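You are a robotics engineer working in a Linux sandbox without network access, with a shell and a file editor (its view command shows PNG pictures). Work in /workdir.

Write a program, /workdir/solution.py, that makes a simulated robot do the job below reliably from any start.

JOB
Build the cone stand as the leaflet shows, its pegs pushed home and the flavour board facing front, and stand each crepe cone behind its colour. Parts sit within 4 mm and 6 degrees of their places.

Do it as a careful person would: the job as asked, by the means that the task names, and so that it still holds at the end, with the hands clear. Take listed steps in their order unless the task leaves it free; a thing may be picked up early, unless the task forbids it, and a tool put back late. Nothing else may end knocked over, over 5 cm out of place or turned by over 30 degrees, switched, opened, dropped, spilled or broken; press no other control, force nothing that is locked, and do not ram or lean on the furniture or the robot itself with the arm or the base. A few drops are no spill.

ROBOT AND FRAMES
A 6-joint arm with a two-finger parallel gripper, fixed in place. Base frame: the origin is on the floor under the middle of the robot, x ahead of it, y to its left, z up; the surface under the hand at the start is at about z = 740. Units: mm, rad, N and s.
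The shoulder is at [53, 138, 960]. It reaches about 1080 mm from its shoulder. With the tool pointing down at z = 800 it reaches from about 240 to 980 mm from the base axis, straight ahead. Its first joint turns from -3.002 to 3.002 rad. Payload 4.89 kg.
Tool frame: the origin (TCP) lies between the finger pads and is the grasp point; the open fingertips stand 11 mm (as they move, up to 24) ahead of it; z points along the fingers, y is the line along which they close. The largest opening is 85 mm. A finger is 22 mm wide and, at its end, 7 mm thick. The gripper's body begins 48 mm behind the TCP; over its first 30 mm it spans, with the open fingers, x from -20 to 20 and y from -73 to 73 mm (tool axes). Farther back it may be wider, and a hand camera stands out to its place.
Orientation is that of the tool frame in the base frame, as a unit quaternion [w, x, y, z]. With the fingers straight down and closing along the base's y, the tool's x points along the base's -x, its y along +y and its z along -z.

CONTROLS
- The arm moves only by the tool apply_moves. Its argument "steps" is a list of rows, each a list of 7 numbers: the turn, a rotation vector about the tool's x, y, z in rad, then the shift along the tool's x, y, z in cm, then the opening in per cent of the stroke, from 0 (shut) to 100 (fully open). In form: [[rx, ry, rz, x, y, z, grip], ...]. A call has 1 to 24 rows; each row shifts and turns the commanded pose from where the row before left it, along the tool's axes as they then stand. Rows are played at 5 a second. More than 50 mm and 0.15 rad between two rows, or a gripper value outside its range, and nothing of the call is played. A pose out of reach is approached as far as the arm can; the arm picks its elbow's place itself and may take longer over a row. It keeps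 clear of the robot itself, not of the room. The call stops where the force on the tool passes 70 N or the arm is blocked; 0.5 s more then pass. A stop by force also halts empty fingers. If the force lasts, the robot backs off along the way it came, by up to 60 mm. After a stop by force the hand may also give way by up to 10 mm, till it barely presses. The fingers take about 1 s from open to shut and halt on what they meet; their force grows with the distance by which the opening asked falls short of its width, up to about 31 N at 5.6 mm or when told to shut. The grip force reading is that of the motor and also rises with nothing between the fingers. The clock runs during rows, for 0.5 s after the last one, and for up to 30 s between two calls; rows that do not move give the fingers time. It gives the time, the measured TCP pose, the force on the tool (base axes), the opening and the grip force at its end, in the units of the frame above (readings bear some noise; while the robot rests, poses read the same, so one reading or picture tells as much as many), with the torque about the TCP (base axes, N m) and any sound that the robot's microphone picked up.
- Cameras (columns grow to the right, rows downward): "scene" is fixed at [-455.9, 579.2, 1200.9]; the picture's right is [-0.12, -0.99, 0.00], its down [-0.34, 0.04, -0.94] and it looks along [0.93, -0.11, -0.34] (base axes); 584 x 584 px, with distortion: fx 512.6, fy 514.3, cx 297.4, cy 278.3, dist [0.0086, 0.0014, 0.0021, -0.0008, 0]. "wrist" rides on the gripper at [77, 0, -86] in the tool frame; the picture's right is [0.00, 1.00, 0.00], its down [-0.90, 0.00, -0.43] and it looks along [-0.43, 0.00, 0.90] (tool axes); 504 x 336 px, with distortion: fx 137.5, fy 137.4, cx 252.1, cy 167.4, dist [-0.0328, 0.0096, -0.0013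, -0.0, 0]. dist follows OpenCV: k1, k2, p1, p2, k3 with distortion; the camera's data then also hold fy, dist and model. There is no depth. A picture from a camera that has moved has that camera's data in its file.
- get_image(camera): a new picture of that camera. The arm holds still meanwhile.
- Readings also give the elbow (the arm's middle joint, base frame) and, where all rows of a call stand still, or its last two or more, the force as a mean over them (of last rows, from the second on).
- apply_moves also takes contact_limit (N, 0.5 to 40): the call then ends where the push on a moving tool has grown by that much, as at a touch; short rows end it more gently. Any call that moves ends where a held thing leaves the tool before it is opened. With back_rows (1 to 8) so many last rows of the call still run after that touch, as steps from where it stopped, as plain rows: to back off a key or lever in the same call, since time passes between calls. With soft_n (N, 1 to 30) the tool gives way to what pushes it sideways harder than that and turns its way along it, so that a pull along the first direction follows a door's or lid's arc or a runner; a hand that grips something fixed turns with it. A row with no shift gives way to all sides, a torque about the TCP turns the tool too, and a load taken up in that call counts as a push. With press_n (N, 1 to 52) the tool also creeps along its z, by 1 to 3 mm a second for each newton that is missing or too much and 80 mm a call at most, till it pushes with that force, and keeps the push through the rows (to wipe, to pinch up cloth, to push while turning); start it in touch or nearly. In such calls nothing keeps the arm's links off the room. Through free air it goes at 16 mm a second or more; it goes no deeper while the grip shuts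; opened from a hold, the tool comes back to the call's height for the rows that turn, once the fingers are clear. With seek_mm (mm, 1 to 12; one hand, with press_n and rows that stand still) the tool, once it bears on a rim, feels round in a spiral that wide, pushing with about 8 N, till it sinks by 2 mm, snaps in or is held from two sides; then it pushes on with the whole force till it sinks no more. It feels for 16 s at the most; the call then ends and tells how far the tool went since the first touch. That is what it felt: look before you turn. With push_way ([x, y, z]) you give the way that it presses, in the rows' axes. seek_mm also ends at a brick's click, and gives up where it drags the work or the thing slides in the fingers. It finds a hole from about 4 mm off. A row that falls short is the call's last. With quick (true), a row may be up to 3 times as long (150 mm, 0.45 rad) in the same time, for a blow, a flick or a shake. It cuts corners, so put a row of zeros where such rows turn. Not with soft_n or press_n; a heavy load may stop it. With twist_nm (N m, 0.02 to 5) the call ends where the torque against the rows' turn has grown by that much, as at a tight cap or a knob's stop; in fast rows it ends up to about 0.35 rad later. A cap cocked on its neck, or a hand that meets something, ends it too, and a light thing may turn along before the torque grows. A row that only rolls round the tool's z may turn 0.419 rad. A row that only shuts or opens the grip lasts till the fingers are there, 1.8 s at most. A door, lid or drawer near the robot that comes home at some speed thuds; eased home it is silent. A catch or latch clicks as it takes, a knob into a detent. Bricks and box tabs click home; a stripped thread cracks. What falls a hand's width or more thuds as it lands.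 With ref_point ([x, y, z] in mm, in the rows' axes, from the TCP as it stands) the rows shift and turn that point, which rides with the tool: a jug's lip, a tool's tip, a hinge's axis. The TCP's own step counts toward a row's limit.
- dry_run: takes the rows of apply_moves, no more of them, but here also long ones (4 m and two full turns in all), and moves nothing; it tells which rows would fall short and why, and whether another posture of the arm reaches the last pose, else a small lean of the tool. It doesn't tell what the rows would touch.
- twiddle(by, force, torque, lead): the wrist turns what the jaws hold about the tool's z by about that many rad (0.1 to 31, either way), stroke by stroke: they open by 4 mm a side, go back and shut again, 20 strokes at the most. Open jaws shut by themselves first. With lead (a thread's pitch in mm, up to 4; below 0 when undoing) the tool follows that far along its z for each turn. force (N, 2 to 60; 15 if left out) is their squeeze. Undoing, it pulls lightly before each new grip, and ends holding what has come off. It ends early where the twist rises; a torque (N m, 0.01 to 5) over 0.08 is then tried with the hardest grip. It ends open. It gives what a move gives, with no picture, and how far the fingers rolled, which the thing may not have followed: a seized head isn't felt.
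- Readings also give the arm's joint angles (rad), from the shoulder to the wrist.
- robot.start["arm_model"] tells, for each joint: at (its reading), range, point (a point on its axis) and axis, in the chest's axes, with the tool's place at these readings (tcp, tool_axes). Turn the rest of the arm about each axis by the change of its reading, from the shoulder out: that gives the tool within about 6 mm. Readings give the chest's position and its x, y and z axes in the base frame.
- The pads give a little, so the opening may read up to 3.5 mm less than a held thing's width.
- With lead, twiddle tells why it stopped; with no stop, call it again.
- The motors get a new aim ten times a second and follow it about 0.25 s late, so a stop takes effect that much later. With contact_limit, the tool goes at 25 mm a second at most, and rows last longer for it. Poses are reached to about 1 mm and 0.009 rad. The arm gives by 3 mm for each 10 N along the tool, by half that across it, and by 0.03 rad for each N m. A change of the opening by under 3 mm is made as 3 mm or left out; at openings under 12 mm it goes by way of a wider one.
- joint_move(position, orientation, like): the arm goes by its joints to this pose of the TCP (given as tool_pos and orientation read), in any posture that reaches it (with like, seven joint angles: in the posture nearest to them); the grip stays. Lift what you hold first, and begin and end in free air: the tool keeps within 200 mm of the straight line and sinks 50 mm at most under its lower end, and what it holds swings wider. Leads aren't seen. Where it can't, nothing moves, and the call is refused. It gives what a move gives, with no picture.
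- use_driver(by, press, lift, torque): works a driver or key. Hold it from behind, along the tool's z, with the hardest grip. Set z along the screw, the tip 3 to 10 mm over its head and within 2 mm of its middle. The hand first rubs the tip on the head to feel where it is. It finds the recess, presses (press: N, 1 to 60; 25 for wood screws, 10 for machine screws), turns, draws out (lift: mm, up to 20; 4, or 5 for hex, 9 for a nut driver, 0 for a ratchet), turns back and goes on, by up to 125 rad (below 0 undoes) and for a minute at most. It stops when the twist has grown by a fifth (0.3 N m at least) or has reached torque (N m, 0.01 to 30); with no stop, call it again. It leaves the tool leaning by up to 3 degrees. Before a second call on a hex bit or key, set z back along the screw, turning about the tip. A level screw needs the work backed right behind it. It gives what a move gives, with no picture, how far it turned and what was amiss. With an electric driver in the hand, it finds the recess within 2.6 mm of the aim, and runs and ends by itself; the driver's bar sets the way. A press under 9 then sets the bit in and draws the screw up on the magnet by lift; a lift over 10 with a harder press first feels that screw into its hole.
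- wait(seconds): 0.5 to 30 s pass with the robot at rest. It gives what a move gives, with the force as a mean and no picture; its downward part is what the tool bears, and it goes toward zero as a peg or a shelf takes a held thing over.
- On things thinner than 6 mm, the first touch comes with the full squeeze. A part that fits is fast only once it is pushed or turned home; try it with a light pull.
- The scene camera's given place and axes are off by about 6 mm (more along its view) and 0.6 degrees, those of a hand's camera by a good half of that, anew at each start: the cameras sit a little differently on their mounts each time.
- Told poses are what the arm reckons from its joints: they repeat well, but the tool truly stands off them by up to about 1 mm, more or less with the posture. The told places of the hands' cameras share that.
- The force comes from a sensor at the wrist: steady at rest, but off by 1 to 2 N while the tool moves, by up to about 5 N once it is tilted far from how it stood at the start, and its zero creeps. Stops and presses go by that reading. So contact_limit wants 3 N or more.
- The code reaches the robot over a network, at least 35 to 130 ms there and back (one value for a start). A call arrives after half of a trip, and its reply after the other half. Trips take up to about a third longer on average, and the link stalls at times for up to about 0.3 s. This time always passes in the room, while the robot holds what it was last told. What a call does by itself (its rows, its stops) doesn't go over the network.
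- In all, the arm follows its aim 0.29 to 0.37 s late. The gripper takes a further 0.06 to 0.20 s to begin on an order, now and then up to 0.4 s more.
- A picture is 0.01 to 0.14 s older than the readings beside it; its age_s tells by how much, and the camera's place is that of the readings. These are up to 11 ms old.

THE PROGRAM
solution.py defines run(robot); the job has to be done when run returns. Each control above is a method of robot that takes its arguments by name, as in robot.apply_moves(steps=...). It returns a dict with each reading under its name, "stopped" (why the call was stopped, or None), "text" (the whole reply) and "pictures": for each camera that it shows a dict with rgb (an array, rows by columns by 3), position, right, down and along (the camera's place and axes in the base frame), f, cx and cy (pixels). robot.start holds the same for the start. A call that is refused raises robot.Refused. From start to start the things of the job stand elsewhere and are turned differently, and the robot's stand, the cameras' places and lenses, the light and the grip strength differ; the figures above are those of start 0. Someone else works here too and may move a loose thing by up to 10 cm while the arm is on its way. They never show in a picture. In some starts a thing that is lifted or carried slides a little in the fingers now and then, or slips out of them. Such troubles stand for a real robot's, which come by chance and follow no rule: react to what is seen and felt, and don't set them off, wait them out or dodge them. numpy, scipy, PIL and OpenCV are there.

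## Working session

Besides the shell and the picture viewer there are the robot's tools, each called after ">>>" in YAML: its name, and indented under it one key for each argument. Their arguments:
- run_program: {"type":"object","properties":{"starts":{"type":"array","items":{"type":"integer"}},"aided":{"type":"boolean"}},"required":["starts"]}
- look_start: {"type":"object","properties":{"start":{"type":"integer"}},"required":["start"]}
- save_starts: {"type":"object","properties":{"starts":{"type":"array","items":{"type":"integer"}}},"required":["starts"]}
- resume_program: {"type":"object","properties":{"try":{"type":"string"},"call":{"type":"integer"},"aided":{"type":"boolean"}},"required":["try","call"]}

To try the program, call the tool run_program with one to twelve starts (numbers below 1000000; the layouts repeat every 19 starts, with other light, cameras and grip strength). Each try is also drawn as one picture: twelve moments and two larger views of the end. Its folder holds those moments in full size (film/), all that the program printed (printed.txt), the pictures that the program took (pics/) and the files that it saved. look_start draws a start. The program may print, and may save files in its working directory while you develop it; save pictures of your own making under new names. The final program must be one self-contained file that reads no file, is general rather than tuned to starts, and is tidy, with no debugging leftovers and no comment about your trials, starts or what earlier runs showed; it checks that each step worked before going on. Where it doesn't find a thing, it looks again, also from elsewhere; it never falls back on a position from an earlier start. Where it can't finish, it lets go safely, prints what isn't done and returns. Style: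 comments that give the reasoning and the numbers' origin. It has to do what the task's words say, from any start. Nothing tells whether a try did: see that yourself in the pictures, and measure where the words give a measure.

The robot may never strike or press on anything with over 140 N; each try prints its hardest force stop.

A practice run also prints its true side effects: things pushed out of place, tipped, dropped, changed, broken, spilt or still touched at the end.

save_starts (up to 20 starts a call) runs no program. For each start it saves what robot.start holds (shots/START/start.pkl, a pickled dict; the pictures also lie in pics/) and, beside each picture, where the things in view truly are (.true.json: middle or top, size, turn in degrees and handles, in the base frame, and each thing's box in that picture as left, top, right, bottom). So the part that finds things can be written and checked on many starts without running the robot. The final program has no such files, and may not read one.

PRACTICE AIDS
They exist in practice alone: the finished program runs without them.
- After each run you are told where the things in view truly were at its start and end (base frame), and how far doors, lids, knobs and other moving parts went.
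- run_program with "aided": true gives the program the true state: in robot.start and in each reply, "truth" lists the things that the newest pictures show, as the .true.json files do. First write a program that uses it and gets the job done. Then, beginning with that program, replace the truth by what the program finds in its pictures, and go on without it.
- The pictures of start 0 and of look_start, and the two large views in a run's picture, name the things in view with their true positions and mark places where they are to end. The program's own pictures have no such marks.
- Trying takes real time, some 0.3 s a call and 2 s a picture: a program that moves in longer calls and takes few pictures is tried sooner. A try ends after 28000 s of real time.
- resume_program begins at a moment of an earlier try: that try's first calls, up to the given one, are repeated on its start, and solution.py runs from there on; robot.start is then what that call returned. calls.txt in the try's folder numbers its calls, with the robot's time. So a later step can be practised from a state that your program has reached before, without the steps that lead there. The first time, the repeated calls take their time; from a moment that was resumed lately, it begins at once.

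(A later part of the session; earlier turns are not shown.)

```bash
cd /workdir && cat src/c_arm.py src/d_scene.py
```

```text
# -------------------------------------------------------------------------------------- arm

DOWN = pose(turn=(0, np.pi, 0))


def down(place, yaw, tilt=0.):
    """The tool pointing down, with the camera on the side opposite to the heading yaw. A tilt
    about the closing line swings the fingers toward that heading."""
    return level(place, yaw) @ DOWN @ pose(turn=(0, -tilt, 0))


class Arm:
    """Moves the tool to poses of the base frame, and takes the hand camera's pictures."""
    ROLL_LIMIT = 3.02  # the last joint turns 3.054 rad either way
    BEND = .3  # rad that the elbow keeps from straight, where the arm gets slow and soft
    FOLDED = 230.  # the wrist comes no nearer to the shoulder than this
    GIRTH = 62.  # radius of a ball round each housing of the wrist

    def __init__(self, robot):
        self.robot, self.mount = robot, Mount()
        self.reading = robot.start
        self.aim = self.at
        self.opening = 85.
        self.least_width = -np.inf  # if the fingers are closer than this, their part is gone
        self.random = np.random.default_rng(0)  # so that a repeated look is from elsewhere
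        model = robot.start["arm_model"]
        points, axes = np.array(model["point"]), np.array(model["axis"])

        def between(a, b, axis):
            return norm(np.cross(b - a, axis))

        self.root = points[0] + robot.start["chest position"]
        self.offset = (points[5] - points[0]) @ axes[1]
        self.span = np.cos(self.BEND / 2) * (between(points[1], points[3], axes[1])
                                             + between(points[3], points[4], axes[1]))
        self.wrist = abs((points[6] - points[5]) @ axes[5])
        self.hand = between(points[5], np.array(model["tcp"]), axes[5])

    @property
    def at(self):
        return tool_pose(self.reading)

    @property
    def width(self):
        return self.reading["width"]

    @property
    def force(self):
        return np.array(self.reading["contact_force"])

    @property
    def torque(self):
        return np.array(self.reading["torque"])

    def posture(self, tool):
        """For a tool pose: the first joint's angle, the last one's, the reach to spare, and the
        middles of the wrist's housings and of the forearm's end."""
        centre = tool[:3, 3] - self.hand * tool[:3, 2] - self.root
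        swing = (np.arctan2(centre[1], centre[0])
                 - np.arcsin(min(self.offset / norm(centre[:2]), 1)))
        side = heading(swing + np.pi / 2)
        out = np.cross(tool[:3, 2], side)
        out /= norm(out)
        roll = np.arctan2(out @ tool[:3, 1], -out @ tool[:3, 0])
        end = centre - self.offset * side - self.wrist * out
        links = [centre, centre - self.wrist * out, end, end + 80 * (UP - heading(swing))]
        return swing, roll, self.span - norm(end), self.root + links

    def can_reach(self, tool):
        _, roll, spare, _ = self.posture(tool)
        return 0 < spare < self.span - self.FOLDED and abs(roll) < self.ROLL_LIMIT

    def pulled_in(self, tool):
        """The pose, drawn toward the robot as far as is needed to reach it."""
        inward = (self.root - tool[:3, 3]) * (1, 1, 0)
        for _ in range(200):
            if self.posture(tool)[2] > 0:
                break
            tool = shifted(tool, 3 * inward / norm(inward))
        return tool

    def split(self, tool):
        """The tool's heading, counted the way the last joint can go, and its lean."""
        lean = Rotation.align_vectors(tool[:3, 2], -UP)[0]
        upright = lean.as_matrix().T @ tool[:3, :3]
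        swing, roll = self.posture(tool)[:2]
        yaw = swing - roll + wrap(np.arctan2(-upright[1, 0], -upright[0, 0]) - swing + roll)
        return yaw, lean.as_rotvec()

    def way(self, goal, step):
        """Poses along the straight way to the goal. The lean is blended in the base frame, so
        the wrist goes straight too and stays in reach. Long ways start and end at half speed."""
        (yaw, lean), (end_yaw, end_lean) = self.split(self.aim), self.split(goal)
        line = goal[:3, 3] - self.aim[:3, 3]
        n = int(max(norm(line) / step, (abs(end_yaw - yaw) + norm(end_lean - lean)) / .135)) + 1
        shares = np.r_[0, .5, np.ones(n - 1), .5] if step > 20 else np.r_[0, np.ones(n)]
        return [pose(self.aim[:3, 3] + f * line, lean + f * (end_lean - lean))
                @ down(0 * UP, yaw + f * (end_yaw - yaw)) for f in np.cumsum(shares) / n]

    def play(self, rows, **options):
        grip = float(np.clip(self.opening / .85, 0, 100))
        for i in range(0, len(rows), 24):
            steps = [[*map(float, row), grip] for row in rows[i:i + 24]]
            try:
                self.reading = self.robot.apply_moves(steps=steps, **options)
            except self.robot.Refused as refusal:
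                self.aim = self.at
                raise Trouble(f"a move was refused ({refusal})") from refusal
            gone = "left the tool" in (self.reading["stopped"] or "") or self.width < self.least_width
            if gone or self.reading["stopped"]:
                self.aim = self.at  # after a stop the robot goes on from where it stands
                if gone:
                    raise Dropped("the part slipped out of the fingers")
                return False
        return True

    def go(self, goal, step=40., rest=0, **options):
        """Moves straight to the goal, step mm a row. Tells whether it got there unstopped."""
        way = self.way(goal, step)
        changes = [inv(last) @ at for last, at in zip(way, way[1:])] + [np.eye(4)] * rest
        there = self.play([[*turn_of(c), *c[:3, 3] / 10] for c in changes], **options)
        miss = inv(goal) @ self.at
        if not there or norm(miss[:3, 3]) > 8 or norm(turn_of(miss)) > .04:
            trace("short", miss[:3, 3], turn_of(miss), self.posture(goal)[:3], np.array(self.reading["joint angles"]), self.reading["text"][-200:].replace("\n", " ")) if there else 0
            self.aim = self.at
            return False
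        # Rows are relative, so the reckoned aim is drawn toward the readings lest it drift;
        # only by a part, as a single reading may lie 0.5 mm or 0.0045 rad off the aim.
        free = norm(miss[:3, 3]) < 1.5 or not options
        self.aim = goal @ pose(.3 * free * miss[:3, 3], .3 * free * turn_of(miss))
        return True

    def move(self, goal, **options):
        if not self.go(goal, **options):
            raise Trouble(f"a move was cut short ({self.reading['stopped']})")

    def by(self, motion, **options):
        """Moves the tool from where it stands by a motion given in the base frame."""
        self.aim = self.at
        return self.go(motion @ self.aim, **options)

    def centre(self, point, target):
        """Brings a point that rides on the tool to within 0.2 mm of the plumb line through the
        target. Steps under 1 mm are not followed, so each correction is made as a small hop."""
        for _ in range(5):
            miss = target - put(self.at, point)
            if norm(miss[:2]) < .2 and abs(miss[2]) < 1:
                break
            hop = np.array([miss + 4 * UP, 0 * UP, -4 * UP, 0 * UP]) @ self.at[:3, :3] / 10
            self.play(np.c_[0 * hop, hop])
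        self.aim = self.at

    def grip(self, opening):
        self.opening = opening
        self.play([np.zeros(6)])
        return self.width

    def look(self):
        picture = self.robot.get_image(camera="wrist")["pictures"]["wrist"]
        return View(picture, self.reading, self.mount)


# ------------------------------------------------------------------------------------ scene

MIDDLE = np.array([480., 400.])  # of the area that the arm reaches on the table
COUNTS = {"shelf": 2, "cheek": 2, "board": 1, "peg": 4, "cone": 6}
FLAVOURS = ["red", "yellow", "brown"]
# Shares of edge points that agree. Right fits reach 0.65 to 0.95 and wrong ones mostly under
# 0.5, but a shelf that is off by one hole reaches 0.7.
SEEN, SURE = .58, .8
# How far a part may turn out to sit differently in the pads: mm across, along the closing line
# and down, then rad about these. A peg is too small to be measured there; its height is felt.
PLAY = {"cheek": (4, .4, 4, .01, .04, .01), "shelf": (4, .4, 4, .002, .04, .002),
        "board": (4, .4, 4, .002, .04, .002), "cone": (4, .4, 4, .05, .04, .05)}


def favourite(scores):
    """The index of the best score; the first, which stands for no change, wins a near tie."""
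    return int(np.argmax(np.array(scores) - .03 * (np.arange(len(scores)) > 0)))


def tints(views, points, things):
    """The colours that the views show at the points, as rows of red, blue and light."""
    return np.vstack([view.sample("tint", points)[view.shows(points, things)] for view in views])


def groove_darkness(views, plinth):
    """How much darker than the wood behind it the board's groove is, if the plinth lies at
    about this pose. The groove is sought up to 8 mm to either side."""
    strip = np.stack(np.meshgrid(np.arange(-80, 81, 8), np.arange(-8, 25, 2) + BOARD_Y,
                                 [PLINTH_TOP]), -1)[:, :, 0]
    lights = [np.median(view.sample("tint", put(plinth, strip))[..., 2], 1) for view in views]
    return np.median([np.median(light[-5:]) - light[:9].min() for light in lights])


def share_out(names, red, yellow):
    """Gives each of some things one of the names, by how red and how yellow it looks."""
    merit = np.array([{"red": red, "yellow": yellow, "brown": 0 * red}[name] for name in names])
    return [names[i] for i in linear_sum_assignment(merit.T, maximize=True)[1]]


class Scene:
    """What is known of the table, and the looks and moves that keep it up to date."""
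    HIGH = 255.  # over the table: the empty hand clears the back row of cones, at 216 mm

    def __init__(self, robot):
        self.arm = Arm(robot)
        self.table = 740.
        self.plinth, self.ground = None, None
        self.loose, self.built, self.fixtures = [], [], []
        self.holes = []  # of the tray, as the poses of the cones that stood in them
        self.held, self.grip, self.hold = None, None, None  # hold: the part's pose in the tool

    @property
    def things(self):
        return [t for t in [self.plinth] + self.built + self.loose + self.fixtures
                if t and t.known]

    def without(self, thing):
        return [t for t in self.things if t is not thing]

    def obstacles(self, thing=None):
        return np.vstack([np.zeros((1, 3))] + [t.skin for t in self.without(thing)])

    def upright(self, thing):
        """Whether the part stands as the kit is laid out."""
        return (lean_of(thing.at) < .06
                and abs(thing.place[2] - self.table - KINDS[thing.name].foot) < 6)

    # ---------------------------------------------------------------------------- moving

    def gaps(self, tool, width, opening, points):
        """How far each box of the hand, and last the wrist, is from the points and the table."""
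        links = self.arm.posture(tool)[3]
        wrist = min(cdist(links, points[::4]).min(), links[:, 2].min() - self.table)
        near = points[cdist(points, tool[None, :3, 3] - 90 * tool[:3, 2])[:, 0] < 180]
        return np.r_[box_gaps(hand_boxes(width, opening), tool, near, self.table),
                     wrist - Arm.GIRTH]

    def headroom(self, goal):
        """The height at which the tool crosses to the goal, 20 mm clear of everything. A part is
        carried no higher than that, so that it hasn't far to fall."""
        arm, points, cell = self.arm, self.obstacles(), 5
        heights = np.full((600, 600), self.table, np.float32)
        np.maximum.at(heights, tuple((points[:, :2].T / cell + 300).astype(int)), points[:, 2])
        heights = cv2.dilate(heights, np.ones((9, 9)))
        moving = np.vstack([hand_points(arm.width), hand_points(arm.opening)]
                           + ([put(self.hold, self.held.shape.skin)] if self.held else []))
        ball = Arm.GIRTH * np.c_[circle(0, 0, .7, 8), -np.ones(8)]
        far = norm((goal - arm.aim)[:2, 3]) > 200
        needed = [self.table + self.HIGH * (far and not self.held)]
        for at in arm.way(goal, 15):
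            points = np.vstack([put(at, moving), *(arm.posture(at)[3][:, None] + ball)])
            below = heights[tuple((points[:, :2].T / cell + 300).astype(int))]
            needed.append(at[2, 3] + (below - points[:, 2]).max() + 20)
        return max(needed)

    def travel(self, goal):
        """Rises, crosses over what is in the way, and comes down at the goal."""
        arm = self.arm
        if norm((goal - arm.aim)[:2, 3]) > 15 or norm(turn_of(inv(goal) @ arm.aim)) > .15:
            height = self.headroom(goal)
            for end in (arm.aim, goal):
                if end[2, 3] < height:
                    arm.move(arm.pulled_in(shifted(end, (height - end[2, 3]) * UP)))
        arm.move(goal, rest=1)

    def look(self):
        view = self.arm.look()
        if self.held:
            self.held.at = view.tool @ self.hold
        return view

    def look_from(self, goal):
        self.travel(self.arm.pulled_in(goal))
        return self.look()

    def look_around(self, place, height, radius=115.):
        """Pictures from four sides of a place, with the camera this high over the table or as
        much higher as keeps the hand 20 mm clear. It sits 77 mm beside and 86 mm over the TCP."""
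        arm, points, views = self.arm, self.obstacles(), []
        if not self.held:
            arm.opening = 85.
        swing = arm.posture(down(place, 0))[0] + arm.random.uniform(-.3, .3)
        for yaw in swing + np.array([-2.3, -.77, .77, 2.3]):
            # A held part fills the picture's middle, so the place is then passed on one side.
            offset = put(level(0, yaw), (77 - radius, 120 * bool(self.held), 0))
            tool = arm.pulled_in(down((*(place + offset)[:2], self.table + height - 86), yaw))
            while self.gaps(tool, 0, 85, points).min() < 20:
                tool = arm.pulled_in(shifted(tool, 10 * UP))
            views.append(self.look_from(tool))
        return views

    def overview(self, shift=0.):
        """Pictures of the whole table from high above; a shift gives other points of view."""
        return [self.look_from(down((r - 600 * abs(shift)) * heading(az + shift)
                                    + (self.table + 360) * UP, az + 3 * shift, tilt))
                for az, r, tilt in ((0, 640, 0), (.44, 600, 0), (.87, 600, 0), (1.31, 640, 0),
                                    (1.22, 760, .26), (.73, 720, .26), (.26, 780, .26))]

    # ------------------------------------------------------------------------- surveying

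    def survey(self):
        """Finds the parts that aren't known yet, their holders, the leaflet and the bare table.
        It looks up to three times, from other places each time."""
        views = []
        for shift in (0, .2, -.2):
            views += self.overview(shift)
            if not self.plinth:
                self.calibrate(find(KINDS["plinth"], views, self.table, MIDDLE, 620, 2))
            if self.plinth and all([self.discover(name, views) for name in COUNTS]):
                break
        if not self.plinth:
            raise Trouble("the plinth was not found")
        self.ground = Ground(views, self.table, [self.plinth] + self.loose)
        if self.fixtures:
            return
        self.fixtures = [t for _, t in find(KINDS["leaflet"], views, self.table, MIDDLE, 620, 1)]
        self.holes = [t.at for t in self.loose if t.name == "cone"]
        for kind, name, shape in (("cheek", "rack", RACK), ("board", "holder", HOLDER),
                                  ("cone", "tray", TRAY)):
            parts = [t for t in self.loose if t.name == kind]
            if parts:
                places = np.array([t.place[:2] for t in parts])
                row = np.linalg.svd(places - places.mean(0))[2][0]
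                yaw = np.arctan2(row[1], row[0]) if kind == "cone" else yaw_of(parts[0].at)
                self.fixtures.append(Thing(name, shape, level((*places.mean(0), self.table), yaw)))

    def calibrate(self, candidates):
        """Looks at the plinth in four postures, which gives the camera's true mount, the
        table's height, and the side of the plinth that has the board's groove."""
        arm = self.arm
        for _, plinth in candidates:
            swing = arm.posture(down(plinth.place, 0))[0]
            views = [self.look_from(shifted(down(plinth.place + 255 * UP, swing + turn, tilt),
                                            (50 - 280 * tilt) * heading(swing + turn)))
                     for turn, tilt in ((-1.9, 0), (0, .3), (0, -.45), (1.9, 0))]
            # It may have been moved since the overview.
            found = find(KINDS["plinth"], views, self.table, plinth.place, 130, 1)
            plinth.at = max(turned((found[0][1] if found else plinth).at, 2),
                            key=lambda at: groove_darkness(views, at))
            calibrate(arm.mount, views, plinth)
            trace("calibration", [groove_darkness(views, at) for at in turned(plinth.at, 2)], [agreement([plinth], [view]) for view in views], plinth.place, arm.mount.error[:3, 3])
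            if min(agreement([plinth], [view]) for view in views) > SURE:
                self.plinth, self.table = plinth, plinth.place[2]
                return
            arm.mount.error = np.eye(4)

    def is_taken(self, trial, thing=None):
        """Whether a known part of the same kind lies where much of this one is thought to."""
        return any(other.name == trial.name
                   and np.mean(KDTree(other.skin).query(trial.skin)[0] < 4) > .4
                   for other in self.without(thing))

    def discover(self, name, views):
        """Adds parts of this kind that aren't known yet. Tells whether all are known now."""
        def missing():
            return COUNTS[name] - sum(t.name == name for t in self.built + self.loose)

        if missing():
            for _, thing in find(KINDS[name], views, self.table, MIDDLE, 620, COUNTS[name] + 3):
                score = fit([thing], views, self.things)
                trace("discover", name, score, thing.place)
                # From so far away the edges of a thin plate merge in a soft picture.
                if missing() and score > SEEN - .15 and not self.is_taken(thing):
                    self.loose.append(thing)
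        return not missing()

    # ------------------------------------------------------------------------- following

    def spot(self, thing, views):
        """Measures a loose part anew, and seeks it nearby if it isn't where it was."""
        others = self.without(thing)
        best = thing.copy()
        score = fit([best], views, others, frame=level(thing.middle))
        for radius in (40, 130) if self.upright(thing) else ():
            for _, trial in find(KINDS[thing.name], views, self.table, thing.place, radius, 3):
                # A board looks alike both ways round, but is hardly turned far when it is moved.
                if thing.name == "board":
                    trial.at = min(turned(trial.at, 2), key=lambda at: thing.offset(at)[1])
                agrees = fit([trial], views, others)
                if agrees > score + .05 and not self.is_taken(trial, thing):
                    best, score = trial, agrees
            if score > SURE:
                break
        trace("MOVED" if score > SEEN and norm(best.middle - thing.middle) > 9 else "spot", thing.name, score, best.middle - thing.middle)
        if score > SEEN:
            thing.at = best.at
        return score > SEEN

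    def settled(self, thing):
        """The part laid down exactly, if it lies on the table in nearly one of its ways."""
        for rest in RESTS[thing.name]:
            change = thing.at @ inv(rest)
            if lean_of(change) < .15 and abs(change[2, 3] - self.table) < 5:
                return thing.copy(level((*thing.middle[:2], self.table), yaw_of(change)) @ rest)
        return None

    def locate(self, thing, views, centre, radius):
        """Finds a part that may lie in any way within a square round the centre."""
        others, trials = self.without(thing), []
        for filled, at in seek(thing, views, others, self.ground, centre, radius)[:10]:
            trial = Thing(thing.name, thing.shape, at)
            score = fit([trial], views, others, ANY_WAY, frame=level(trial.middle))
            if thing.name == "shelf" and trial.at[2, 2] < 0:
                trial.at = trial.at @ pose(SHELF_THICK * UP, np.pi * X)
            if thing.name == "cone":  # its x is made to point down, as in its way of lying
                trial.at = trial.at @ level(0, np.arctan2(-trial.at[2, 1], -trial.at[2, 0]))
            trials.append((score, filled, trial))
            trial = self.settled(trial)
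            if trial:
                trials.append((fit([trial], views, others, frame=level(trial.middle)) + .04,
                               filled, trial))
        trials = [t for t in trials if t[0] > SEEN and not self.is_taken(t[2], thing)]
        trials.sort(key=lambda t: -t[0] - t[1])
        trace("locate", thing.name, *[np.r_[s, f, t.middle, t.at[2, :3]] * (100, 100, 1, 1, 1, 1, 1, 1) for s, f, t in trials[:3]])
        if trials:
            thing.at, thing.sunk, thing.known = trials[0][2].at, 0., True
        return bool(trials)

    def search(self, thing):
        """Looks for a part that has fallen or been moved: round the place where it was last,
        then all over the table. Where it is found, it is measured from close by."""
        size = np.ptp(thing.shape.skin, axis=0).max()
        last = np.r_[thing.middle[:2], self.table + 60]
        for nearby in (True, False):
            thing.known = False
            views = self.look_around(last, 360) if nearby else self.overview()
            self.see_stand(views)
            if nearby:
                places = [last]
            else:
                places = [np.r_[MIDDLE + (x, y), last[2]] for x in (-300, 0, 300)
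                          for y in (-300, 0, 300)]
            for place in sorted(places, key=lambda p: norm(p - last)):
                if self.locate(thing, views, place, 170 + size / 2):
                    close = self.look_around(thing.middle,
                                             thing.middle[2] - self.table + 130 + size / 2)
                    self.see_stand(close)
                    if self.locate(thing, close, thing.middle, 30 + size * .7):
                        if thing.name == "board":
                            self.read_board(thing, close)
                        return
                    thing.known = False
        raise Trouble(f"the {thing.name} was not found")

    def see_stand(self, views):
        """Measures the stand anew, and seeks it nearby if it has been moved."""
        frame = [self.plinth] + [t for t in self.built if t.name in ("cheek", "shelf")]
        others = [t for t in self.things if t not in frame] + [self.held] * bool(self.held)
        if min(norm(view.eye - self.plinth.place) for view in views) > 450:
            return False

        def attempt(at):
            change = at @ inv(self.plinth.at)
            group = [t.copy(change @ t.at) for t in frame]
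            return fit(group, views, others, (8, 8, 1, 0, 0, .1)), group[0].at

        score, at = attempt(self.plinth.at)
        if score < SEEN:
            # The plinth looks much alike both ways round, but is hardly turned far.
            guesses = [min(turned(t.at, 2), key=lambda at: self.plinth.offset(at)[1])
                       for _, t in find(KINDS["plinth"], views, self.table, at[:3, 3], 130, 1)]
            guesses += [at @ level((x, y, 0), yaw) for x in (-15, 0, 15) for y in (-15, 0, 15)
                        for yaw in (-.07, 0, .07)]
            score, at = max([(score, at)] + [attempt(g) for g in guesses], key=lambda a: a[0])
        change = at @ inv(self.plinth.at)
        trace("STAND" if score > SEEN and norm(at[:3, 3] - self.plinth.place) > 6 else "stand", score, (inv(self.plinth.at) @ at)[:3, 3], turn_of(change)[2])
        if score > SEEN:
            for thing in [self.plinth] + self.built:
                thing.at = change @ thing.at
        return score > SEEN

    def square(self):
        """Flat pads leave a held part no offset along, and no turn but about, the closing line."""
        across = self.hold[:3, :3] @ self.grip.tool[:3, 1]
        skew = Rotation.align_vectors([0, 1, 0], across)[0].as_rotvec()
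        pads = self.grip.pads
        self.hold = pads @ pose(turn=skew) @ inv(pads) @ self.hold
        self.hold[1, 3] -= (self.hold @ self.grip.tool @ pads)[1, 3]

    def see_held(self, view):
        """Measures the part in the fingers. It may have slid down in them, or swung. Tells
        whether it was seen."""
        thing = self.held
        before = self.hold  # trace
        self.square()
        # A frame between the pads, with its y along the closing line and its z downward.
        pads = view.tool @ self.grip.pads
        pads = pads @ pose(turn=np.arctan2(-pads[2, 0], -pads[2, 2]) * Y)

        def trials(slides, swings):
            return [thing.copy(pads @ pose(slid * UP, swung * Y) @ inv(pads) @ view.tool @ self.hold)
                    for slid in slides for swung in swings]

        def best_of(trials):
            scores = [fit([t], [view], self.things, PLAY[thing.name], (3, 2, 1.5, 1.5), pads)
                      for t in trials]
            return max(scores), trials[favourite(scores)]

        score, best = best_of(trials((0, 4, 8, 12), (0, .05, -.05)))
        if score < SURE:
            wider = (trials(range(-8, 40, 4), np.arange(-.3, .31, .06)) if thing.name == "cone"
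                     else []) + trials((0, 5, 10, 15), np.arange(-1.6, 1.6, .04))
            other = best_of(sorted(wider, key=lambda t: -agreement([t], [view], self.things))[:8])
            if other[0] > max(score, SEEN) + .12:
                score, best = other
                trace("SWUNG", thing.name, score)
        if score > SEEN:
            self.hold = inv(view.tool) @ best.at
        thing.at = view.tool @ self.hold
        P = self.grip.pads  # trace
        d = inv(P) @ self.hold @ inv(before) @ P  # trace
        trace("held", score, d[:3, 3], turn_of(d), (inv(P) @ self.hold @ self.grip.tool @ P)[:3, 3])
        return score > SEEN

    def check_held(self, view):
        """A cone is held too lightly for the fingers to feel it go, so it has to be seen."""
        if self.held.name in PLAY and not self.see_held(view) and self.held.name == "cone":
            raise Dropped("the cone is no longer in the fingers")

    # --------------------------------------------------------------------------- colours

    def read_board(self, board, views):
        """Turns the board's pose so that its print is at the front and upright, and notes the
        colours. Each patch is about 50 mm wide, between 25 and 53 mm up."""
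        # The blank back is even; on the front, yellow has far less blue than the others.
        board.colour, contrast = None, .2
        for at in turned(board.at, 2) + turned(board.at @ pose(BOARD_HEIGHT * UP, np.pi * X), 2):
            patches = [tints(views, put(at, [(x + dx, -4.6, z) for dx in range(-15, 16, 5)
                                             for z in (36, 41, 46)]), [board] + self.things)
                       for x in (-58, 0, 58)]
            if min(map(len, patches)) > 9:
                red, blue, _ = np.transpose([np.median(p, 0) for p in patches])
                trace("patches", red, blue)
                if np.ptp(blue) > contrast:
                    best, board.colour, contrast = at, share_out(FLAVOURS, red, -blue), np.ptp(blue)
        if board.colour:
            board.at = best

    def read_cones(self, cones, views):
        """Notes the cones' colours by the fruit round the cream. Against the table, only the red
        fruit is redder than 1, and only the yellow has no parts darker than -0.55."""
        fruit = np.vstack([np.c_[circle(0, 0, r), np.full(24, CONE.RIM + 1)] for r in (13, 16, 19)])
        seen = [tints(views, put(cone.at, fruit), ()) for cone in cones]
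        if min(map(len, seen)) < 50:
            return
        names = FLAVOURS * 2
        for other in self.built + self.loose:
            if other.name == "cone" and other not in cones:
                names.remove(other.colour)
        red = np.array([np.quantile(s[:, 0], .9) for s in seen]) - 1
        yellow = np.array([np.quantile(s[:, 2], .2) for s in seen]) + .55
        trace("fruit", red, yellow)
        for cone, colour in zip(cones, share_out(names, red, yellow)):
            cone.colour = colour
```

```bash
cd /workdir && cat src/e_plan.py
```

```text
# ------------------------------------------------------------------------- grips and places

class Grip:
    """A way to hold a part, given by where the shut fingertips stand, the hand's heading and
    its tilt, all in the part's frame, or on the table when the part lies there in a rest.
    Only a final grip serves to put the part in its seat."""

    def __init__(self, cost, width, tips, yaw, tilt=0., rest=np.eye(4), final=True):
        self.cost, self.width, self.final = cost, width, final
        self.opening, self.shut = width + 14, 0.
        self.tool = inv(rest) @ down(tips, yaw, tilt) @ pose((0, 0, -tip_reach(width)))
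        self.pads = pose(12 * UP)  # the point of the tool about which the part swings


def cone_grip(depth, tilt):
    """A grip by the rim, with the fingertips so far past it. A crepe breaks under the 20 N
    that the jaws give from about a millimetre under a thing's width, so they close only to
    where they touch. The pads stand a little nearer at their tips than at their roots: deep
    between them, a cone that begins to slide wedges itself."""
    ahead = np.array([np.sin(tilt), 0, -np.cos(tilt)])
    grip = Grip(12 * abs(tilt) + (42 - depth) ** 2 / 20, 50,
                (CONE.RIM - 5) * UP + (depth - 5) * ahead, 0, tilt)
    grip.opening, grip.shut = 59., np.interp(depth, (24, 40), (49, 48.7))
    grip.pads = pose((tip_reach(50) - depth + 5) * UP)
    return grip


def rescue_grips(name, points, lines, final):
    """Grips over these points of a part that lies in one of its rests, along those of the lines
    (axis, width) that are level then. Taken with the hand tilted one way and put down with it
    tilted the other way, the part makes a quarter turn."""
    shape, grips = KINDS[name].shape, []
    for rest, point, (axis, width) in itertools.product(RESTS[name], points, lines):
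        line, (x, y, z) = rest[:3, :3] @ axis, put(rest, point)
        for side, tilt, clear in itertools.product((QUARTER, -QUARTER),
                                                   (0, .35, -.35, .7, -.7, .87, -.87), (1., 3.5)):
            # A tilted finger, 22 mm wide, comes nearest to the table with one corner.
            tips = (x, y, max(z - 14, 0) + clear + 11 * abs(np.sin(tilt)))
            grip = Grip(8 + 4 * clear, width, tips, np.arctan2(line[1], line[0]) + side, tilt,
                        rest, final)
            fingers = hand_boxes(grip.opening - 4, grip.opening)
            if abs(line[2]) < .1 and box_gaps(fingers, grip.tool, shape.skin, -np.inf).min() > 1:
                grips.append(grip)
    return grips


BOTH_WAYS = (0., np.pi)
GRIPS = {
    # Across the back tenon: the cheek can't swing, and the camera sees its whole face.
    "cheek": [Grip(0, 26, (0, TENON_Y, SHOULDERS[1] + 3), yaw) for yaw in BOTH_WAYS]
    + rescue_grips("cheek", [(0, TENON_Y, SHOULDERS[1] + 14), (0, -TENON_Y, SHOULDERS[0] + 14)],
                   [(Y, 26)], True),
    "shelf": [Grip(abs(x) / 5 + 30 * abs(tilt), 56, (x, 0, z + 11 * abs(tilt)), yaw, tilt)
              for yaw in BOTH_WAYS for x in (0, -20, 20, -45, 45)
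              for z, tilt in ((1.5, 0), (1.5, .4), (1.5, -.4))]
    + [Grip(15 + abs(x) / 5, 56, (x, 0, 6), yaw) for yaw in BOTH_WAYS for x in (0, -45, 45)],
    # The pads end 1.5 mm behind the head's face.
    "peg": [Grip(0, 16, (PEG_HEAD[0] + 12.5, 0, 2), yaw) for yaw in BOTH_WAYS]
    + rescue_grips("peg", [(10.5, 0, 8)], [(Y, 16), (UP, 17)], False)
    + rescue_grips("peg", [(0, y, 5) for y in (0, -6, 6)], [(X, 37)], False),
    # By its upper 16 mm only, as the fingers' links have little room in front of the shelf.
    "board": [Grip(abs(x - 25) / 5, 8, (-x * np.cos(yaw), 0, BOARD_HEIGHT - 16), yaw)
              for yaw in BOTH_WAYS for x in (25, 0, 45, -25)]
    + rescue_grips("board", [(x, 0, BOARD_HEIGHT / 2) for x in (-70, 0, 70)],
                   [(UP, BOARD_HEIGHT), (Y, 8)], False),
    # Far and fallen cones need a tilted hand.
    "cone": [cone_grip(depth, tilt) for depth in (42, 34, 24)
             for tilt in (*np.arange(-7, 8) * .125, -1.35, 1.35)]}
# How far a part rises straight up: out of its holder, and a cone also over the other cones.
LIFTS = {"cheek": 40, "shelf": 30, "peg": 30, "board": 30, "cone": 145}

FOOT = PLINTH_TOP - GROOVE_DEPTH  # the height at which the cheeks and the board stand
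ROW_Y = (CHEEK_Y - TENON_Y, CHEEK_Y + TENON_Y)  # front and back
SHELF_TOP = [FOOT + z + SHELF_THICK for z in SHOULDERS]
CONE_SINKS = 76.5  # the cone is as wide as its hole this far over its tip
TENON_FACE = CHEEK_X + 4.5
LEAN = .2 * X  # of the board as it is put in: the hand has no room in front of the shelf otherwise

# The leaflet's steps: a kind of part and its seat, which is a pose in the plinth's frame.
STEPS = ([("cheek", level((x, CHEEK_Y, FOOT))) for x in (CHEEK_X, -CHEEK_X)]
         + [("shelf", level((0, y, top - SHELF_THICK))) for y, top in zip(ROW_Y, SHELF_TOP)]
         + [("peg", level((0, y, top), yaw) @ pose((TENON_FACE - PEG_HEAD[0]) * X))
            for y, top in zip(ROW_Y, SHELF_TOP) for yaw in BOTH_WAYS]
         + [("board", level((0, BOARD_Y, FOOT)))]
         + [("cone", level((x, ROW_Y[row], SHELF_TOP[row] - CONE_SINKS)))
            for row in (1, 0) for x in (0, -HOLE_PITCH, HOLE_PITCH)])


# --------------------------------------------------------------------------------- planning

class Planner(Scene):
    """Chooses grips, and stops on the way for parts that must be turned over first."""
    # Gaps for the hand's boxes and the wrist: those that are wished for, and the least. The
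    # boxes of the slanting links have empty corners.
    WISHED = np.array([4, 6, 7, 7, 10, 15, 15, 15, 30])
    LEAST = np.array([0, -1, -2.5, -2.5, -1, 0, 0, 0, 0])
    REGRIP = 70.  # the cost of putting a part down and taking it anew

    def __init__(self, robot):
        super().__init__(robot)
        self.layovers = []  # stops for the part in hand, each with the cost from there on

    def hindrance(self, tool, grip, opening, rise, points):
        """A cost for gripping or letting go at this tool pose: more, the closer things stand,
        the more the hand is tilted, and the nearer its last joint is to its limit."""
        arm = self.arm
        if tool[2, 2] > -.55 or not all(arm.can_reach(shifted(tool, z * UP)) for z in (0, rise)):
            return np.inf
        gaps = self.gaps(tool, grip.width, opening, points)
        if (gaps < self.LEAST).any():
            return np.inf
        return (((self.WISHED - gaps).clip(0) ** 2 / self.WISHED).sum() + 15 * (1 + tool[2, 2])
                + 4 * max(0., abs(arm.posture(tool)[1]) - 2.5))

    def easiest(self, thing, at, grip, points, taking=False, tool=None):
        """Of the poses that are alike to this one, the least hindered for a grip, with its cost.
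        The tool's pose in the part's frame is that of the grip unless it is given."""
        poses = thing.alike(at)
        costs = [self.hindrance(m @ (grip.tool if tool is None else tool), grip,
                                grip.opening if taking else grip.width + 6,
                                LIFTS[thing.name] if taking else 100, points) for m in poses]
        return min(costs), poses[np.argmin(costs)]

    def at_seat(self, thing, seat, grip, points, tool=None):
        """The cost of letting go at the seat, and the best of the seats that are alike."""
        offset = pose(13.5 * UP, LEAN) if thing.name == "board" else np.eye(4)
        if not grip.final:
            return np.inf, seat
        cost, at = self.easiest(thing, self.plinth.at @ seat @ offset, grip, points, tool=tool)
        return cost, inv(self.plinth.at) @ at @ inv(offset)

    def free_places(self, thing):
        """Two roomy places on the table, well within reach and near the part, and the map."""
        ground = self.ground
        room = ground.room(self.without(thing))
        merit = (np.minimum(room, 150) - abs(norm(ground.grid[..., :2], 2) - 560) / 4
                 - norm(ground.grid - thing.middle, 2) / 15 - 999 * (room < 30))
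        places = []
        for _ in range(2):
            places.append(ground.grid[np.unravel_index(merit.argmax(), merit.shape)])
            merit[norm(ground.grid - places[-1], 2) < 120] = -np.inf
        return places, room

    def stops(self, thing):
        """Poses in which the part may be put down; the fingers may keep it 1.5 mm too high."""
        places, room = self.free_places(thing)
        stops = [at @ rest for place in places for at in turned(level(place + 1.5 * UP), 8)
                 for rest in RESTS[thing.name]]
        stops = [at for at in stops if room[self.ground.cells(thing.copy(at).skin)].min() > 12]
        if thing.name == "cone":
            stops += [at for at in self.holes if not self.is_taken(thing.copy(at), thing)][-3:]
        return stops

    def detours(self, thing, seat, points):
        """The stops, each with the least cost from there to the seat by up to three more grips,
        and for each grip the least cost that is left once the part is held with it."""
        grips, stops = GRIPS[thing.name], self.stops(thing)
        own = np.array([grip.cost for grip in grips])
        direct = np.array([self.at_seat(thing, seat, grip, points)[0] for grip in grips])
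        there = np.zeros((len(stops), len(grips)))
        for i, at in enumerate(stops):
            near = points[norm(points - at[:3, 3], 1) < 480]
            there[i] = [self.easiest(thing, at, grip, near, True)[0] for grip in grips]
        left = direct
        for _ in range(3):
            further = self.REGRIP + (there + own + left).min(1)
            left = np.minimum(direct, (there + further[:, None]).min(0, initial=np.inf))
        return list(zip(further, stops)), left

    def plan(self, thing, seat):
        """The best grip for a loose part. Also notes the stops that may be needed with it."""
        points, grips = self.obstacles(thing), GRIPS[thing.name]
        self.layovers = []

        def cheapest(left):
            best = (np.inf, None, None)
            for i in np.argsort([grip.cost for grip in grips], kind="stable"):
                if grips[i].cost < best[0]:
                    cost, at = self.easiest(thing, thing.at, grips[i], points, True)
                    cost += grips[i].cost
                    if cost < best[0]:
                        best = min(best, (cost + left(i), at, grips[i]), key=lambda b: b[0])
            return best

        cost, at, grip = cheapest(lambda i: self.at_seat(thing, seat, grips[i], points)[0])
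        if cost > self.REGRIP:
            self.layovers, left = self.detours(thing, seat, points)
            cost, at, grip = cheapest(lambda i: left[i])
        trace("plan", thing.name, cost, grip and grip.cost, grip and (at @ grip.tool)[2, :3], len(self.layovers))
        if not grip:
            thing.known = False  # it may lie otherwise than it seemed to
            raise Trouble(f"no grip on the {thing.name} is within reach")
        thing.at = at
        return grip

    def destination(self, seat):
        """Where the held part goes next, as it now sits in the fingers: the seat and None, or
        None and a stop."""
        thing, tool, points = self.held, inv(self.hold), self.obstacles()
        cost, seat = self.at_seat(thing, seat, self.grip, points, tool)
        if cost == np.inf and not self.layovers:
            self.layovers = self.detours(thing, seat, points)[0]
        best = (cost, seat, None)
        for further, stop in self.layovers:
            cost, at = self.easiest(thing, stop, self.grip, points, tool=tool)
            best = min(best, (further + cost, None, at), key=lambda b: b[0])
        return best[1:] if best[0] < np.inf else (None, self.as_it_hangs())

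    def as_it_hangs(self):
        """A pose on the bare table for the held part, without turning it."""
        thing = self.held.copy(self.arm.at @ self.hold)
        lowest = min(thing.skin[:, 2].min(), put(self.arm.at, hand_points(85))[:, 2].min())
        return shifted(thing.at, self.free_places(thing)[0][0] - (*thing.middle[:2], lowest))
```

```bash
cd /workdir && cat src/f_job.py
```

```text
# -------------------------------------------------------------------------------------- job

def slanted(end, rise):
    """Turns a long part about one of its ends so that the other one rises by so much."""
    return pose(end, rise / 2 / (end @ end) * np.cross(UP, end)) @ pose(-end)


class Job(Planner):
    """Takes the parts and puts them in their seats."""
    ATTEMPTS = 12  # for one step; each regrip and each search after a drop counts as one

    # ---------------------------------------------------------------------------- taking

    def choose(self, name, seat):
        """The loose part for this seat: one that has fallen, else the nearest."""
        for thing in self.loose:
            if not thing.known:
                self.search(thing)
        parts = [t for t in self.loose if t.name == name]
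        unread = [t for t in parts if name in ("board", "cone") and not t.colour
                  and self.upright(t)]
        if unread:
            views = self.look_around(np.mean([t.place for t in unread], 0), 300, 130)
            for thing in unread:
                self.spot(thing, views)
            if name == "board":
                self.read_board(unread[0], views)
            else:
                self.read_cones(unread, views)
            trace("colours", *[t.colour for t in unread])
            if not unread[0].colour:
                unread[0].known = False
                raise Trouble(f"the colours of the {name} could not be read")
        if name == "cone":
            board = next(t for t in self.built if t.name == "board")
            parts = [t for t in parts
                     if t.colour == board.colour[round(seat[0, 3] / HOLE_PITCH) + 1]]
        if not parts:
            self.survey()
            raise Trouble(f"a {name} is missing")
        return min(parts, key=lambda t: (self.upright(t),
                                         norm(t.place - (self.plinth.at @ seat)[:3, 3])))

    def approach(self, thing, seat):
        """Comes down over the part in two stages, measuring it at each, till it is seen to stay
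        where it is. Returns the grip, and the way back from it that clears the part."""
        for _ in range(5):
            grip = self.plan(thing, seat)
            self.arm.opening = grip.opening
            skin = put(inv(grip.tool), thing.shape.skin)
            back = pose((skin[abs(skin[:, 0]) < 20, 2].min() - 8 - tip_reach(grip.opening)) * UP)
            # Right over the board the camera would see only its edge.
            aside = -40 * thing.at[:3, 1] * (thing.name == "board" and grip.width < 10)
            for height, slack in ((70, 8), (0, 3)):
                before = thing.at @ grip.tool
                view = self.look_from(shifted(before @ back, height * UP + aside))
                if not self.spot(thing, [view]):
                    thing.known = False
                    raise Trouble(f"the {thing.name} is no longer where it was")
                if norm(put(thing.at @ grip.tool, X * 30) - put(before, X * 30)) > slack:
                    break
            else:
                return grip, back
        raise Trouble(f"the {thing.name} could not be measured")

    def take(self, thing, seat):
        arm = self.arm
        grip, back = self.approach(thing, seat)
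        tool = thing.at @ grip.tool
        thing.known = False  # till it is held, as the fingers may upset it
        arm.move(tool @ back, step=20)
        if not arm.go(tool, step=5, contact_limit=6):
            if norm((arm.at - tool)[:3, 3]) > 3:
                raise Trouble(f"the fingers met something on their way to the {thing.name}")
            arm.by(pose(2 * UP))  # off the table: the fingertips advance as they shut
        width = arm.grip(grip.shut)
        if grip.shut and arm.reading["gripper_force"] < .4:  # a slim cone, barely touched
            arm.grip(grip.opening)
            width = arm.grip(grip.shut - .3)
        trace("gripped", width, arm.reading["gripper_force"], arm.force)
        if abs(width - grip.width) > 2.5:
            raise Trouble(f"the fingers missed the {thing.name}")
        self.loose.remove(thing)
        self.held, self.grip, self.hold = thing, grip, inv(arm.at) @ thing.at
        self.square()
        thing.known, thing.sunk, arm.least_width = True, 0., grip.width - 2.6
        arm.move(shifted(arm.aim, min(LIFTS[thing.name], 80) * UP), step=10)
        trace("lifted", arm.width, arm.force)
        self.check_held(self.look())

    def release(self, known):
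        """Books the held part as loose, at the pose in which it left the fingers."""
        thing, self.held, self.arm.least_width = self.held, None, -np.inf
        thing.at, thing.known = self.arm.at @ self.hold, known
        self.loose.append(thing)

    def let_go(self, known=True):
        self.release(known)
        self.arm.grip(self.grip.width + 6)
        self.arm.move(self.arm.aim @ pose((self.grip.pads[2, 3] - 57) * UP), step=8)

    def set_down(self, at):
        """Puts the held part down for the time being. It is looked at anew before it is used."""
        # A cone that goes back into the tray starts with its tip over its hole.
        above = shifted(at, (90 if self.held.name == "cone" and lean_of(at) < .1 else 25) * UP)
        self.check_held(self.look_from(above @ inv(self.hold)))
        self.bring(above, step=10)
        if self.bring(shifted(at, 8 * UP), step=5, contact_limit=3):
            self.poke(shifted(at, -12 * UP * (self.held.name != "cone")), 3)
        self.arm.by(pose(self.arm.force.clip(0, 3) * UP / 3))
        self.let_go(known=False)

    # --------------------------------------------------------------------------- placing

    def tool_for(self, seat, offset=(0, 0, 0)):
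        """The tool pose that puts the held part at the seat, plus an offset in the stand's axes."""
        return self.plinth.at @ pose(offset) @ seat @ inv(self.hold)

    def miss(self, seat):
        """How far the held part stands from its seat, in the stand's axes."""
        return (inv(self.plinth.at) @ self.arm.at @ self.hold - seat)[:3, 3]

    def hover(self, seat, offset):
        """Brings the held part near its seat, and measures both till neither changes."""
        for extra in (40, 0, 0, 0, 0):
            goal = self.tool_for(seat, offset + extra * UP)
            if goal[2, 2] > -.5:
                raise Trouble(f"the {self.held.name} has swung in the fingers")
            view = self.look_from(goal)
            self.check_held(view)
            if not self.see_stand([view]):
                self.see_stand(self.look_around(self.plinth.place, 440))
            elif not extra and norm((self.tool_for(seat, offset) - goal)[:3, 3]) < 1.5:
                return
        raise Trouble(f"the {self.held.name} could not be lined up")

    def bring(self, at, **options):
        """Moves the held part to this pose."""
        return self.arm.by(at @ inv(self.arm.at @ self.hold), **options)

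    def poke(self, at, limit=4):
        """Moves the held part slowly to this pose, and tells whether it met nothing."""
        arm = self.arm  # trace
        torque, z = arm.torque, arm.at[2, 3]  # trace
        free = self.bring(at, step=1.5, contact_limit=limit)
        trace("poke", free, arm.at[2, 3] - z, arm.force, arm.torque - torque)
        return free

    def expect(self, seat, slack=4):
        """Checks that the held part has come to rest at its seat."""
        trace("after", self.miss(seat), self.arm.force, self.arm.torque)
        if norm(self.miss(seat)) > slack:
            self.arm.by(pose(35 * UP), step=4)
            raise Trouble(f"the {self.held.name} did not go home")

    def near_end(self, end):
        """Of the held part's two ends, the one toward the camera."""
        return max(end, -end, key=lambda e: put(self.hold, e)[0])

    def dip(self, start, end, by):
        """Centres the held part's lower end at its start pose, and lowers it from there."""
        arm = self.arm
        arm.move(shifted(start @ inv(self.hold), 6 * UP), step=10)
        arm.centre(put(self.hold, end), put(start, end))
        trace("centred", put(inv(start) @ arm.at @ self.hold, end) - end, turn_of(inv(start) @ arm.at @ self.hold))
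        return self.poke(shifted(arm.at @ self.hold, by))

    def find_groove(self, seat, lean, end, across, line_up):
        """Dips one corner of a plate into its groove, 4.5 mm short of the groove's end. The
        groove is 1.2 mm wider than the plate, so tries 0.8 mm apart can't step over it.
        Returns the pose in which the plate's foot is level with the rim."""
        for i, side in enumerate((0, .8, -.8, 1.6, -1.6, 2.4, -2.4)):
            if i in (0, 1, 3, 5):
                line_up()
            rim = self.plinth.at @ seat @ pose(side * across + GROOVE_DEPTH * UP, lean)
            start = rim @ pose(5 * UP - 4.5 * end / norm(end)) @ slanted(end, 15)
            if self.dip(start, end, -(9.5 if norm(lean) else 12) * rim[:3, 2]):
                return rim
            self.arm.by(pose(12 * UP), step=4)
        raise Trouble(f"the {self.held.name} did not find its groove")

    def set_cheek(self, seat):
        """One corner first, then to that end of the groove, then level and down."""
        rim = self.find_groove(seat, 0 * X, 70 * Y, X,
                               lambda: self.hover(seat, (GROOVE_DEPTH + 14) * UP))
        self.bring(rim @ pose(.8 * Y - 7 * UP) @ slanted(70 * Y, 13), step=2)
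        trace("wall", self.miss(seat), self.arm.force, self.arm.torque)
        self.poke(rim @ pose(1.2 * Y - 8 * UP), 6)
        self.poke(rim @ pose(-(GROOVE_DEPTH + 6) * UP), 8)
        self.expect(seat)

    def set_shelf(self, seat):
        """Onto one tenon after the other: the cheeks have play in their grooves, so the first
        one leans along when the second slot is brought over its tenon."""
        end = self.near_end(CHEEK_X * X)
        firsts, seconds = [0, .7, -.7, 1.4, -1.4], [0, .7, -.7, 1.4, -1.4]
        while firsts and seconds:
            self.hover(seat, (TENON_HEIGHT + 14) * UP + 55 * np.sign(seat[1, 3]) * Y)
            top = self.plinth.at @ seat @ pose(TENON_HEIGHT * UP)
            second = top @ pose(seconds[0] * X)
            torque = self.arm.torque
            if not (self.dip(top @ pose((firsts[0], 0, 3)) @ slanted(end, 9), end, -8 * UP)
                    and self.unstrained(torque)):
                firsts.pop(0)
            elif not all(self.poke(second @ at) and self.unstrained(torque)
                         for at in (pose(-5 * UP) @ slanted(end, 8), pose(-7 * UP))):
                seconds.pop(0)
            else:
                self.poke(top @ pose(-(TENON_HEIGHT + 5) * UP), 8)
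                return self.expect(seat)
            self.arm.by(pose(14 * UP), step=4)
        raise Trouble("the shelf did not find its tenons")

    def unstrained(self, torque):
        """A part that is blocked far from the pads turns in them, at about 0.2 N m, before the
        force stops the move."""
        return abs((self.arm.torque - torque) @ self.arm.at[:3, 1]) < .12

    def set_peg(self, seat):
        """Feels for the shelf with the peg, and slides it along the shelf till it binds. Its
        shank is 21 mm long, so it starts 25 mm out."""
        arm, out = self.arm, seat[:3, 0]
        self.hover(seat, 27 * out + 14 * UP)
        if self.poke(self.plinth.at @ pose(25 * out - 8 * UP) @ seat, 3):
            arm.by(pose(self.plinth.at[:3, :3] @ (8 * out)), step=4)
            raise Trouble("the peg did not meet the shelf")
        height = self.miss(seat)[2]
        trace("height", height)
        self.hold = self.hold @ pose(-height * UP)
        pads = self.grip.pads[:3, 3]
        arm.centre(pads, put(self.tool_for(seat, 25 * out + .5 * UP), pads))
        # The stand begins to slide at about 6 N.
        self.poke(self.plinth.at @ pose(-1 * out + .5 * UP) @ seat, 4)
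        trace("pushed", self.miss(seat))
        if self.miss(seat) @ out > 19:
            arm.by(pose(self.plinth.at[:3, :3] @ (12 * out)), step=3)
            raise Trouble("the peg did not enter its hole")

    def set_board(self, seat):
        """Leaning, the board goes 4.5 mm into its groove, where it stands by itself."""
        def line_up():
            # Seen edge-on, the board's height in the fingers is unsure by 5 mm. So it is felt,
            # on the strip of the plinth in front of the groove.
            self.hover(seat, (GROOVE_DEPTH + 14) * UP - 20 * Y)
            strip = self.plinth.at @ seat @ pose(GROOVE_DEPTH * UP - 5.5 * Y, LEAN)
            self.bring(shifted(strip, 12 * UP), step=6)
            if self.poke(shifted(strip, -12 * UP)):
                raise Trouble("the board did not meet the plinth")
            error = self.miss(seat)[2] - GROOVE_DEPTH - 4 * LEAN[0]
            trace("felt", error)
            self.hold = self.hold @ pose(-error * UP)
            self.arm.by(pose(11 * UP), step=4)

        end = self.near_end(90 * X)
        rim = self.find_groove(seat @ pose(-.45 * Y), LEAN, end, Y, line_up)
        self.bring(rim @ pose(end / 150 - 4.5 * UP) @ slanted(end, 13), step=2)
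        trace("wall", self.miss(seat), self.arm.force, self.arm.torque)
        self.poke(rim @ pose(end / 110 - 4.5 * UP), 6)
        trace("in", self.miss(seat), self.arm.force, self.arm.torque)

    def set_cone(self, seat):
        """The tip has 16 mm to spare all round, and the cone centres itself as it sinks."""
        self.hover(seat, (CONE_SINKS + 12) * UP)
        self.arm.move(self.tool_for(seat, 25 * UP), step=8, contact_limit=3)
        self.check_held(self.look())
        self.poke(self.plinth.at @ pose(-1 * UP) @ seat, 3)
        self.expect(seat, 7)

    # ------------------------------------------------------------- pressing and checking

    def flat_hand(self, seat):
        """A function that gives the pose of the hand at a seat, with its fingertips at a point
        of the seat's frame and closing along its x, the way round that suits the last joint."""
        def tool(tips, width=0, yaw=QUARTER):
            return self.plinth.at @ seat @ Grip(0, width, tips, yaw).tool

        if abs(self.arm.posture(tool(0 * X))[1]) < 2.6:
            return tool
        return lambda tips, width=0: tool(tips, width, -QUARTER)

    def press_peg(self, peg, seat):
        """The stand is too light to take the push, so the fingers pinch the peg's head against
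        the tenon. They pass over the shank, and follow the middle of what is between them.
        The peg is home when their opening is that of head and tenon together."""
        arm, tool, home = self.arm, self.flat_hand(seat), PEG_HEAD[1] - PEG_HEAD[0] + 9
        proud = max((inv(self.plinth.at @ seat) @ peg.at)[0, 3], 0)

        def pinch(proud):
            return tool((PEG_HEAD[1] + (proud - home) / 2, 0, 9.5), home)

        arm.opening = home + proud + 14
        self.see_stand([self.look_from(shifted(pinch(proud), 25 * UP))])
        arm.move(shifted(pinch(proud), 15 * UP), step=10)
        arm.move(pinch(proud), step=3, contact_limit=6)
        for left in np.linspace(proud, 0, int(proud / 3.5) + 2):
            arm.opening = home + left
            arm.move(pinch(left), rest=2)
        width = arm.grip(0)
        trace("pinched", proud, width, arm.reading["gripper_force"], arm.force)
        arm.grip(width + 10)
        arm.move(shifted(arm.aim, 30 * UP), step=10)
        return abs(width - home) < 2.5

    def press_board(self, board, seat):
        """With shut fingers, pushes the board upright so that it sinks, and presses on both of
        its ends to feel their height. An end that rides on the rim is pushed off it."""
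        arm, tool, top = self.arm, self.flat_hand(seat), BOARD_HEIGHT

        def nudge(start, end):
            self.travel(tool((*start, top + 30)))
            arm.move(tool((*start, top + 3)), step=5, contact_limit=4)
            arm.go(tool((*end, top + 3)), step=2, contact_limit=4)
            arm.move(tool((*np.add(start, end) / 2, top + 30)), step=8)

        def height(x):
            arm.move(tool((x, -9, top + 30)), step=15)
            if arm.go(tool((x, -9, top + 8)), step=5, contact_limit=4):
                arm.go(tool((x, -9, top - 4)), step=2, contact_limit=6)
            felt = (arm.at - tool((x, -9, top)))[2, 3]
            arm.move(tool((x, -9, top + 30)), step=10)
            return felt

        arm.opening = 0.
        self.see_stand([self.look_from(tool((0, -36, top + 60)))])
        # A finger is 22 mm wide, and the two are 14 mm thick together.
        nudge((0, -36), (0, -16.5))
        for _ in range(2):
            left, right = height(-60), height(60)
            trace("board top", left, right)
            if abs(left - right) < 5:
                break
            side = np.sign(right - left)
            trace("BOARD HIGH", left, right)
            nudge((side * 110, -9), (side * 96.5, -9))
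        return max(abs(left), abs(right)) < 2.5

    def sits(self, thing, seat, views=None):
        """Whether the part is seen in its seat."""
        if not views:
            views = [self.look_from(shifted(self.arm.aim, 15 * UP))]
            self.see_stand(views)
        trial, others = thing.copy(self.plinth.at @ seat), self.without(thing)
        unmoved = agreement([trial], views, others)
        score = fit([trial], views, others, (3, 3, 3, .03, .03, .03), frame=level(trial.middle))
        shift, turn = trial.offset(self.plinth.at @ seat)
        trace("sits", unmoved, score, shift, turn)
        shift[2] /= thing.shape.rough  # seen from above, a cone's height is unsure
        return unmoved > max(SEEN, score - .1) or score > SEEN and norm(shift) < 4.5 and turn < .09

    def nearly_seated(self, thing, seat):
        """Whether a loose part lies so near its seat that at most a push is lacking."""
        shift, turn = thing.offset(self.plinth.at @ seat)
        middle, slack, slant = {"peg": ((8.5, 0, 0), (11, 2.5, 3), .15),
                                "board": ((0, -4, 7), (6, 8, 10), .3)}.get(thing.name, (0, 3, .08))
        return turn < slant and all(abs(shift @ (self.plinth.at @ seat)[:3, :3] - middle) < slack)

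    def unbuild(self, thing):
        trace("UNBUILD", thing.name)
        self.built.remove(thing)
        self.loose.append(thing)
        thing.known = False

    def review(self):
        """Looks the stand over, and takes back steps whose parts have been upset. Only those of
        the kind that came last can be: the others are held by what came after them."""
        exposed = [t for t in self.built
                   if t.name == self.built[-1].name and t.name in ("cheek", "shelf", "cone")]
        if exposed:
            views = self.look_around(self.plinth.place, 400)
            self.see_stand(views)
            for thing in exposed:
                if not self.sits(thing, STEPS[thing.step][1], views):
                    self.unbuild(thing)

    # ----------------------------------------------------------------------------- steps

    def open_steps(self):
        return sorted(set(range(len(STEPS))) - {thing.step for thing in self.built})

    def attempt(self, step):
        """Brings a part to this step's seat, or to a stop on its way there."""
        name, seat = STEPS[step]
        thing = self.held or self.choose(name, seat)
        if self.held or not self.nearly_seated(thing, seat):
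            if not self.held:
                self.take(thing, seat)
            seat, stop = self.destination(seat)
            if seat is None:
                return self.set_down(stop)
            getattr(self, "set_" + name)(seat)
            self.let_go()
        self.loose.remove(thing)
        self.built.append(thing)
        thing.step, done = step, False
        try:
            done = getattr(self, "press_" + name, self.sits)(thing, seat)
        finally:
            if done:
                thing.at = self.plinth.at @ seat
            else:
                self.unbuild(thing)

    def recover(self, trouble):
        """Gets the hand clear after a failed attempt."""
        arm = self.arm
        if isinstance(trouble, Dropped) and self.held:
            if self.held.name != "cone" or not self.see_held(self.look()):
                self.release(known=False)
        if not self.held and self.gaps(arm.at, arm.width, arm.width, self.obstacles()).min() < 60:
            arm.grip(min(arm.width + 8, 85))
            arm.go(arm.pulled_in(shifted(arm.aim @ pose(-30 * UP), 60 * UP)), step=15)

    def build(self):
        """Works through the open steps, and looks the stand over after a drop and at the end."""
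        self.survey()
        attempts, reviews, trouble = [0] * len(STEPS), 0, None
        while self.open_steps():
            step = self.open_steps()[0]
            attempts[step] += 1
            if attempts[step] > self.ATTEMPTS:
                raise Trouble(f"the {STEPS[step][0]} could not be put in its place")
            try:
                if trouble:
                    last, trouble = trouble, None
                    self.recover(last)
                    if isinstance(last, Dropped):
                        self.review()
                        step = self.open_steps()[0]
                self.attempt(step)
                if not self.open_steps() and reviews < 2:
                    reviews += 1
                    self.review()
            except Trouble as error:
                trace("DROPPED" if isinstance(error, Dropped) else "TROUBLE", STEPS[step][0], error, self.arm.at[:3, 3])
                trouble = error

    def withdraw(self):
        """Puts down what is still held, and takes the hand back to where it began."""
        try:
            if self.held:
                holes = [at for at in self.holes if self.held.name == "cone"
                         and not self.is_taken(self.held.copy(at))]
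                self.set_down(self.easiest(self.held, holes[0], self.grip, self.obstacles(),
                                           tool=inv(self.hold))[1] if holes else self.as_it_hangs())
            self.travel(tool_pose(self.arm.robot.start))
        except Trouble as trouble:
            self.recover(trouble)


def run(robot):
    job = Job(robot)
    try:
        job.build()
    except Trouble as trouble:
        print(f"Stopped, as {trouble}.")
    job.withdraw()
    lacking = [STEPS[step][0] for step in job.open_steps()]
    print(f"Not in place: {', '.join(lacking)}." if lacking else "The stand is built and filled.")
```

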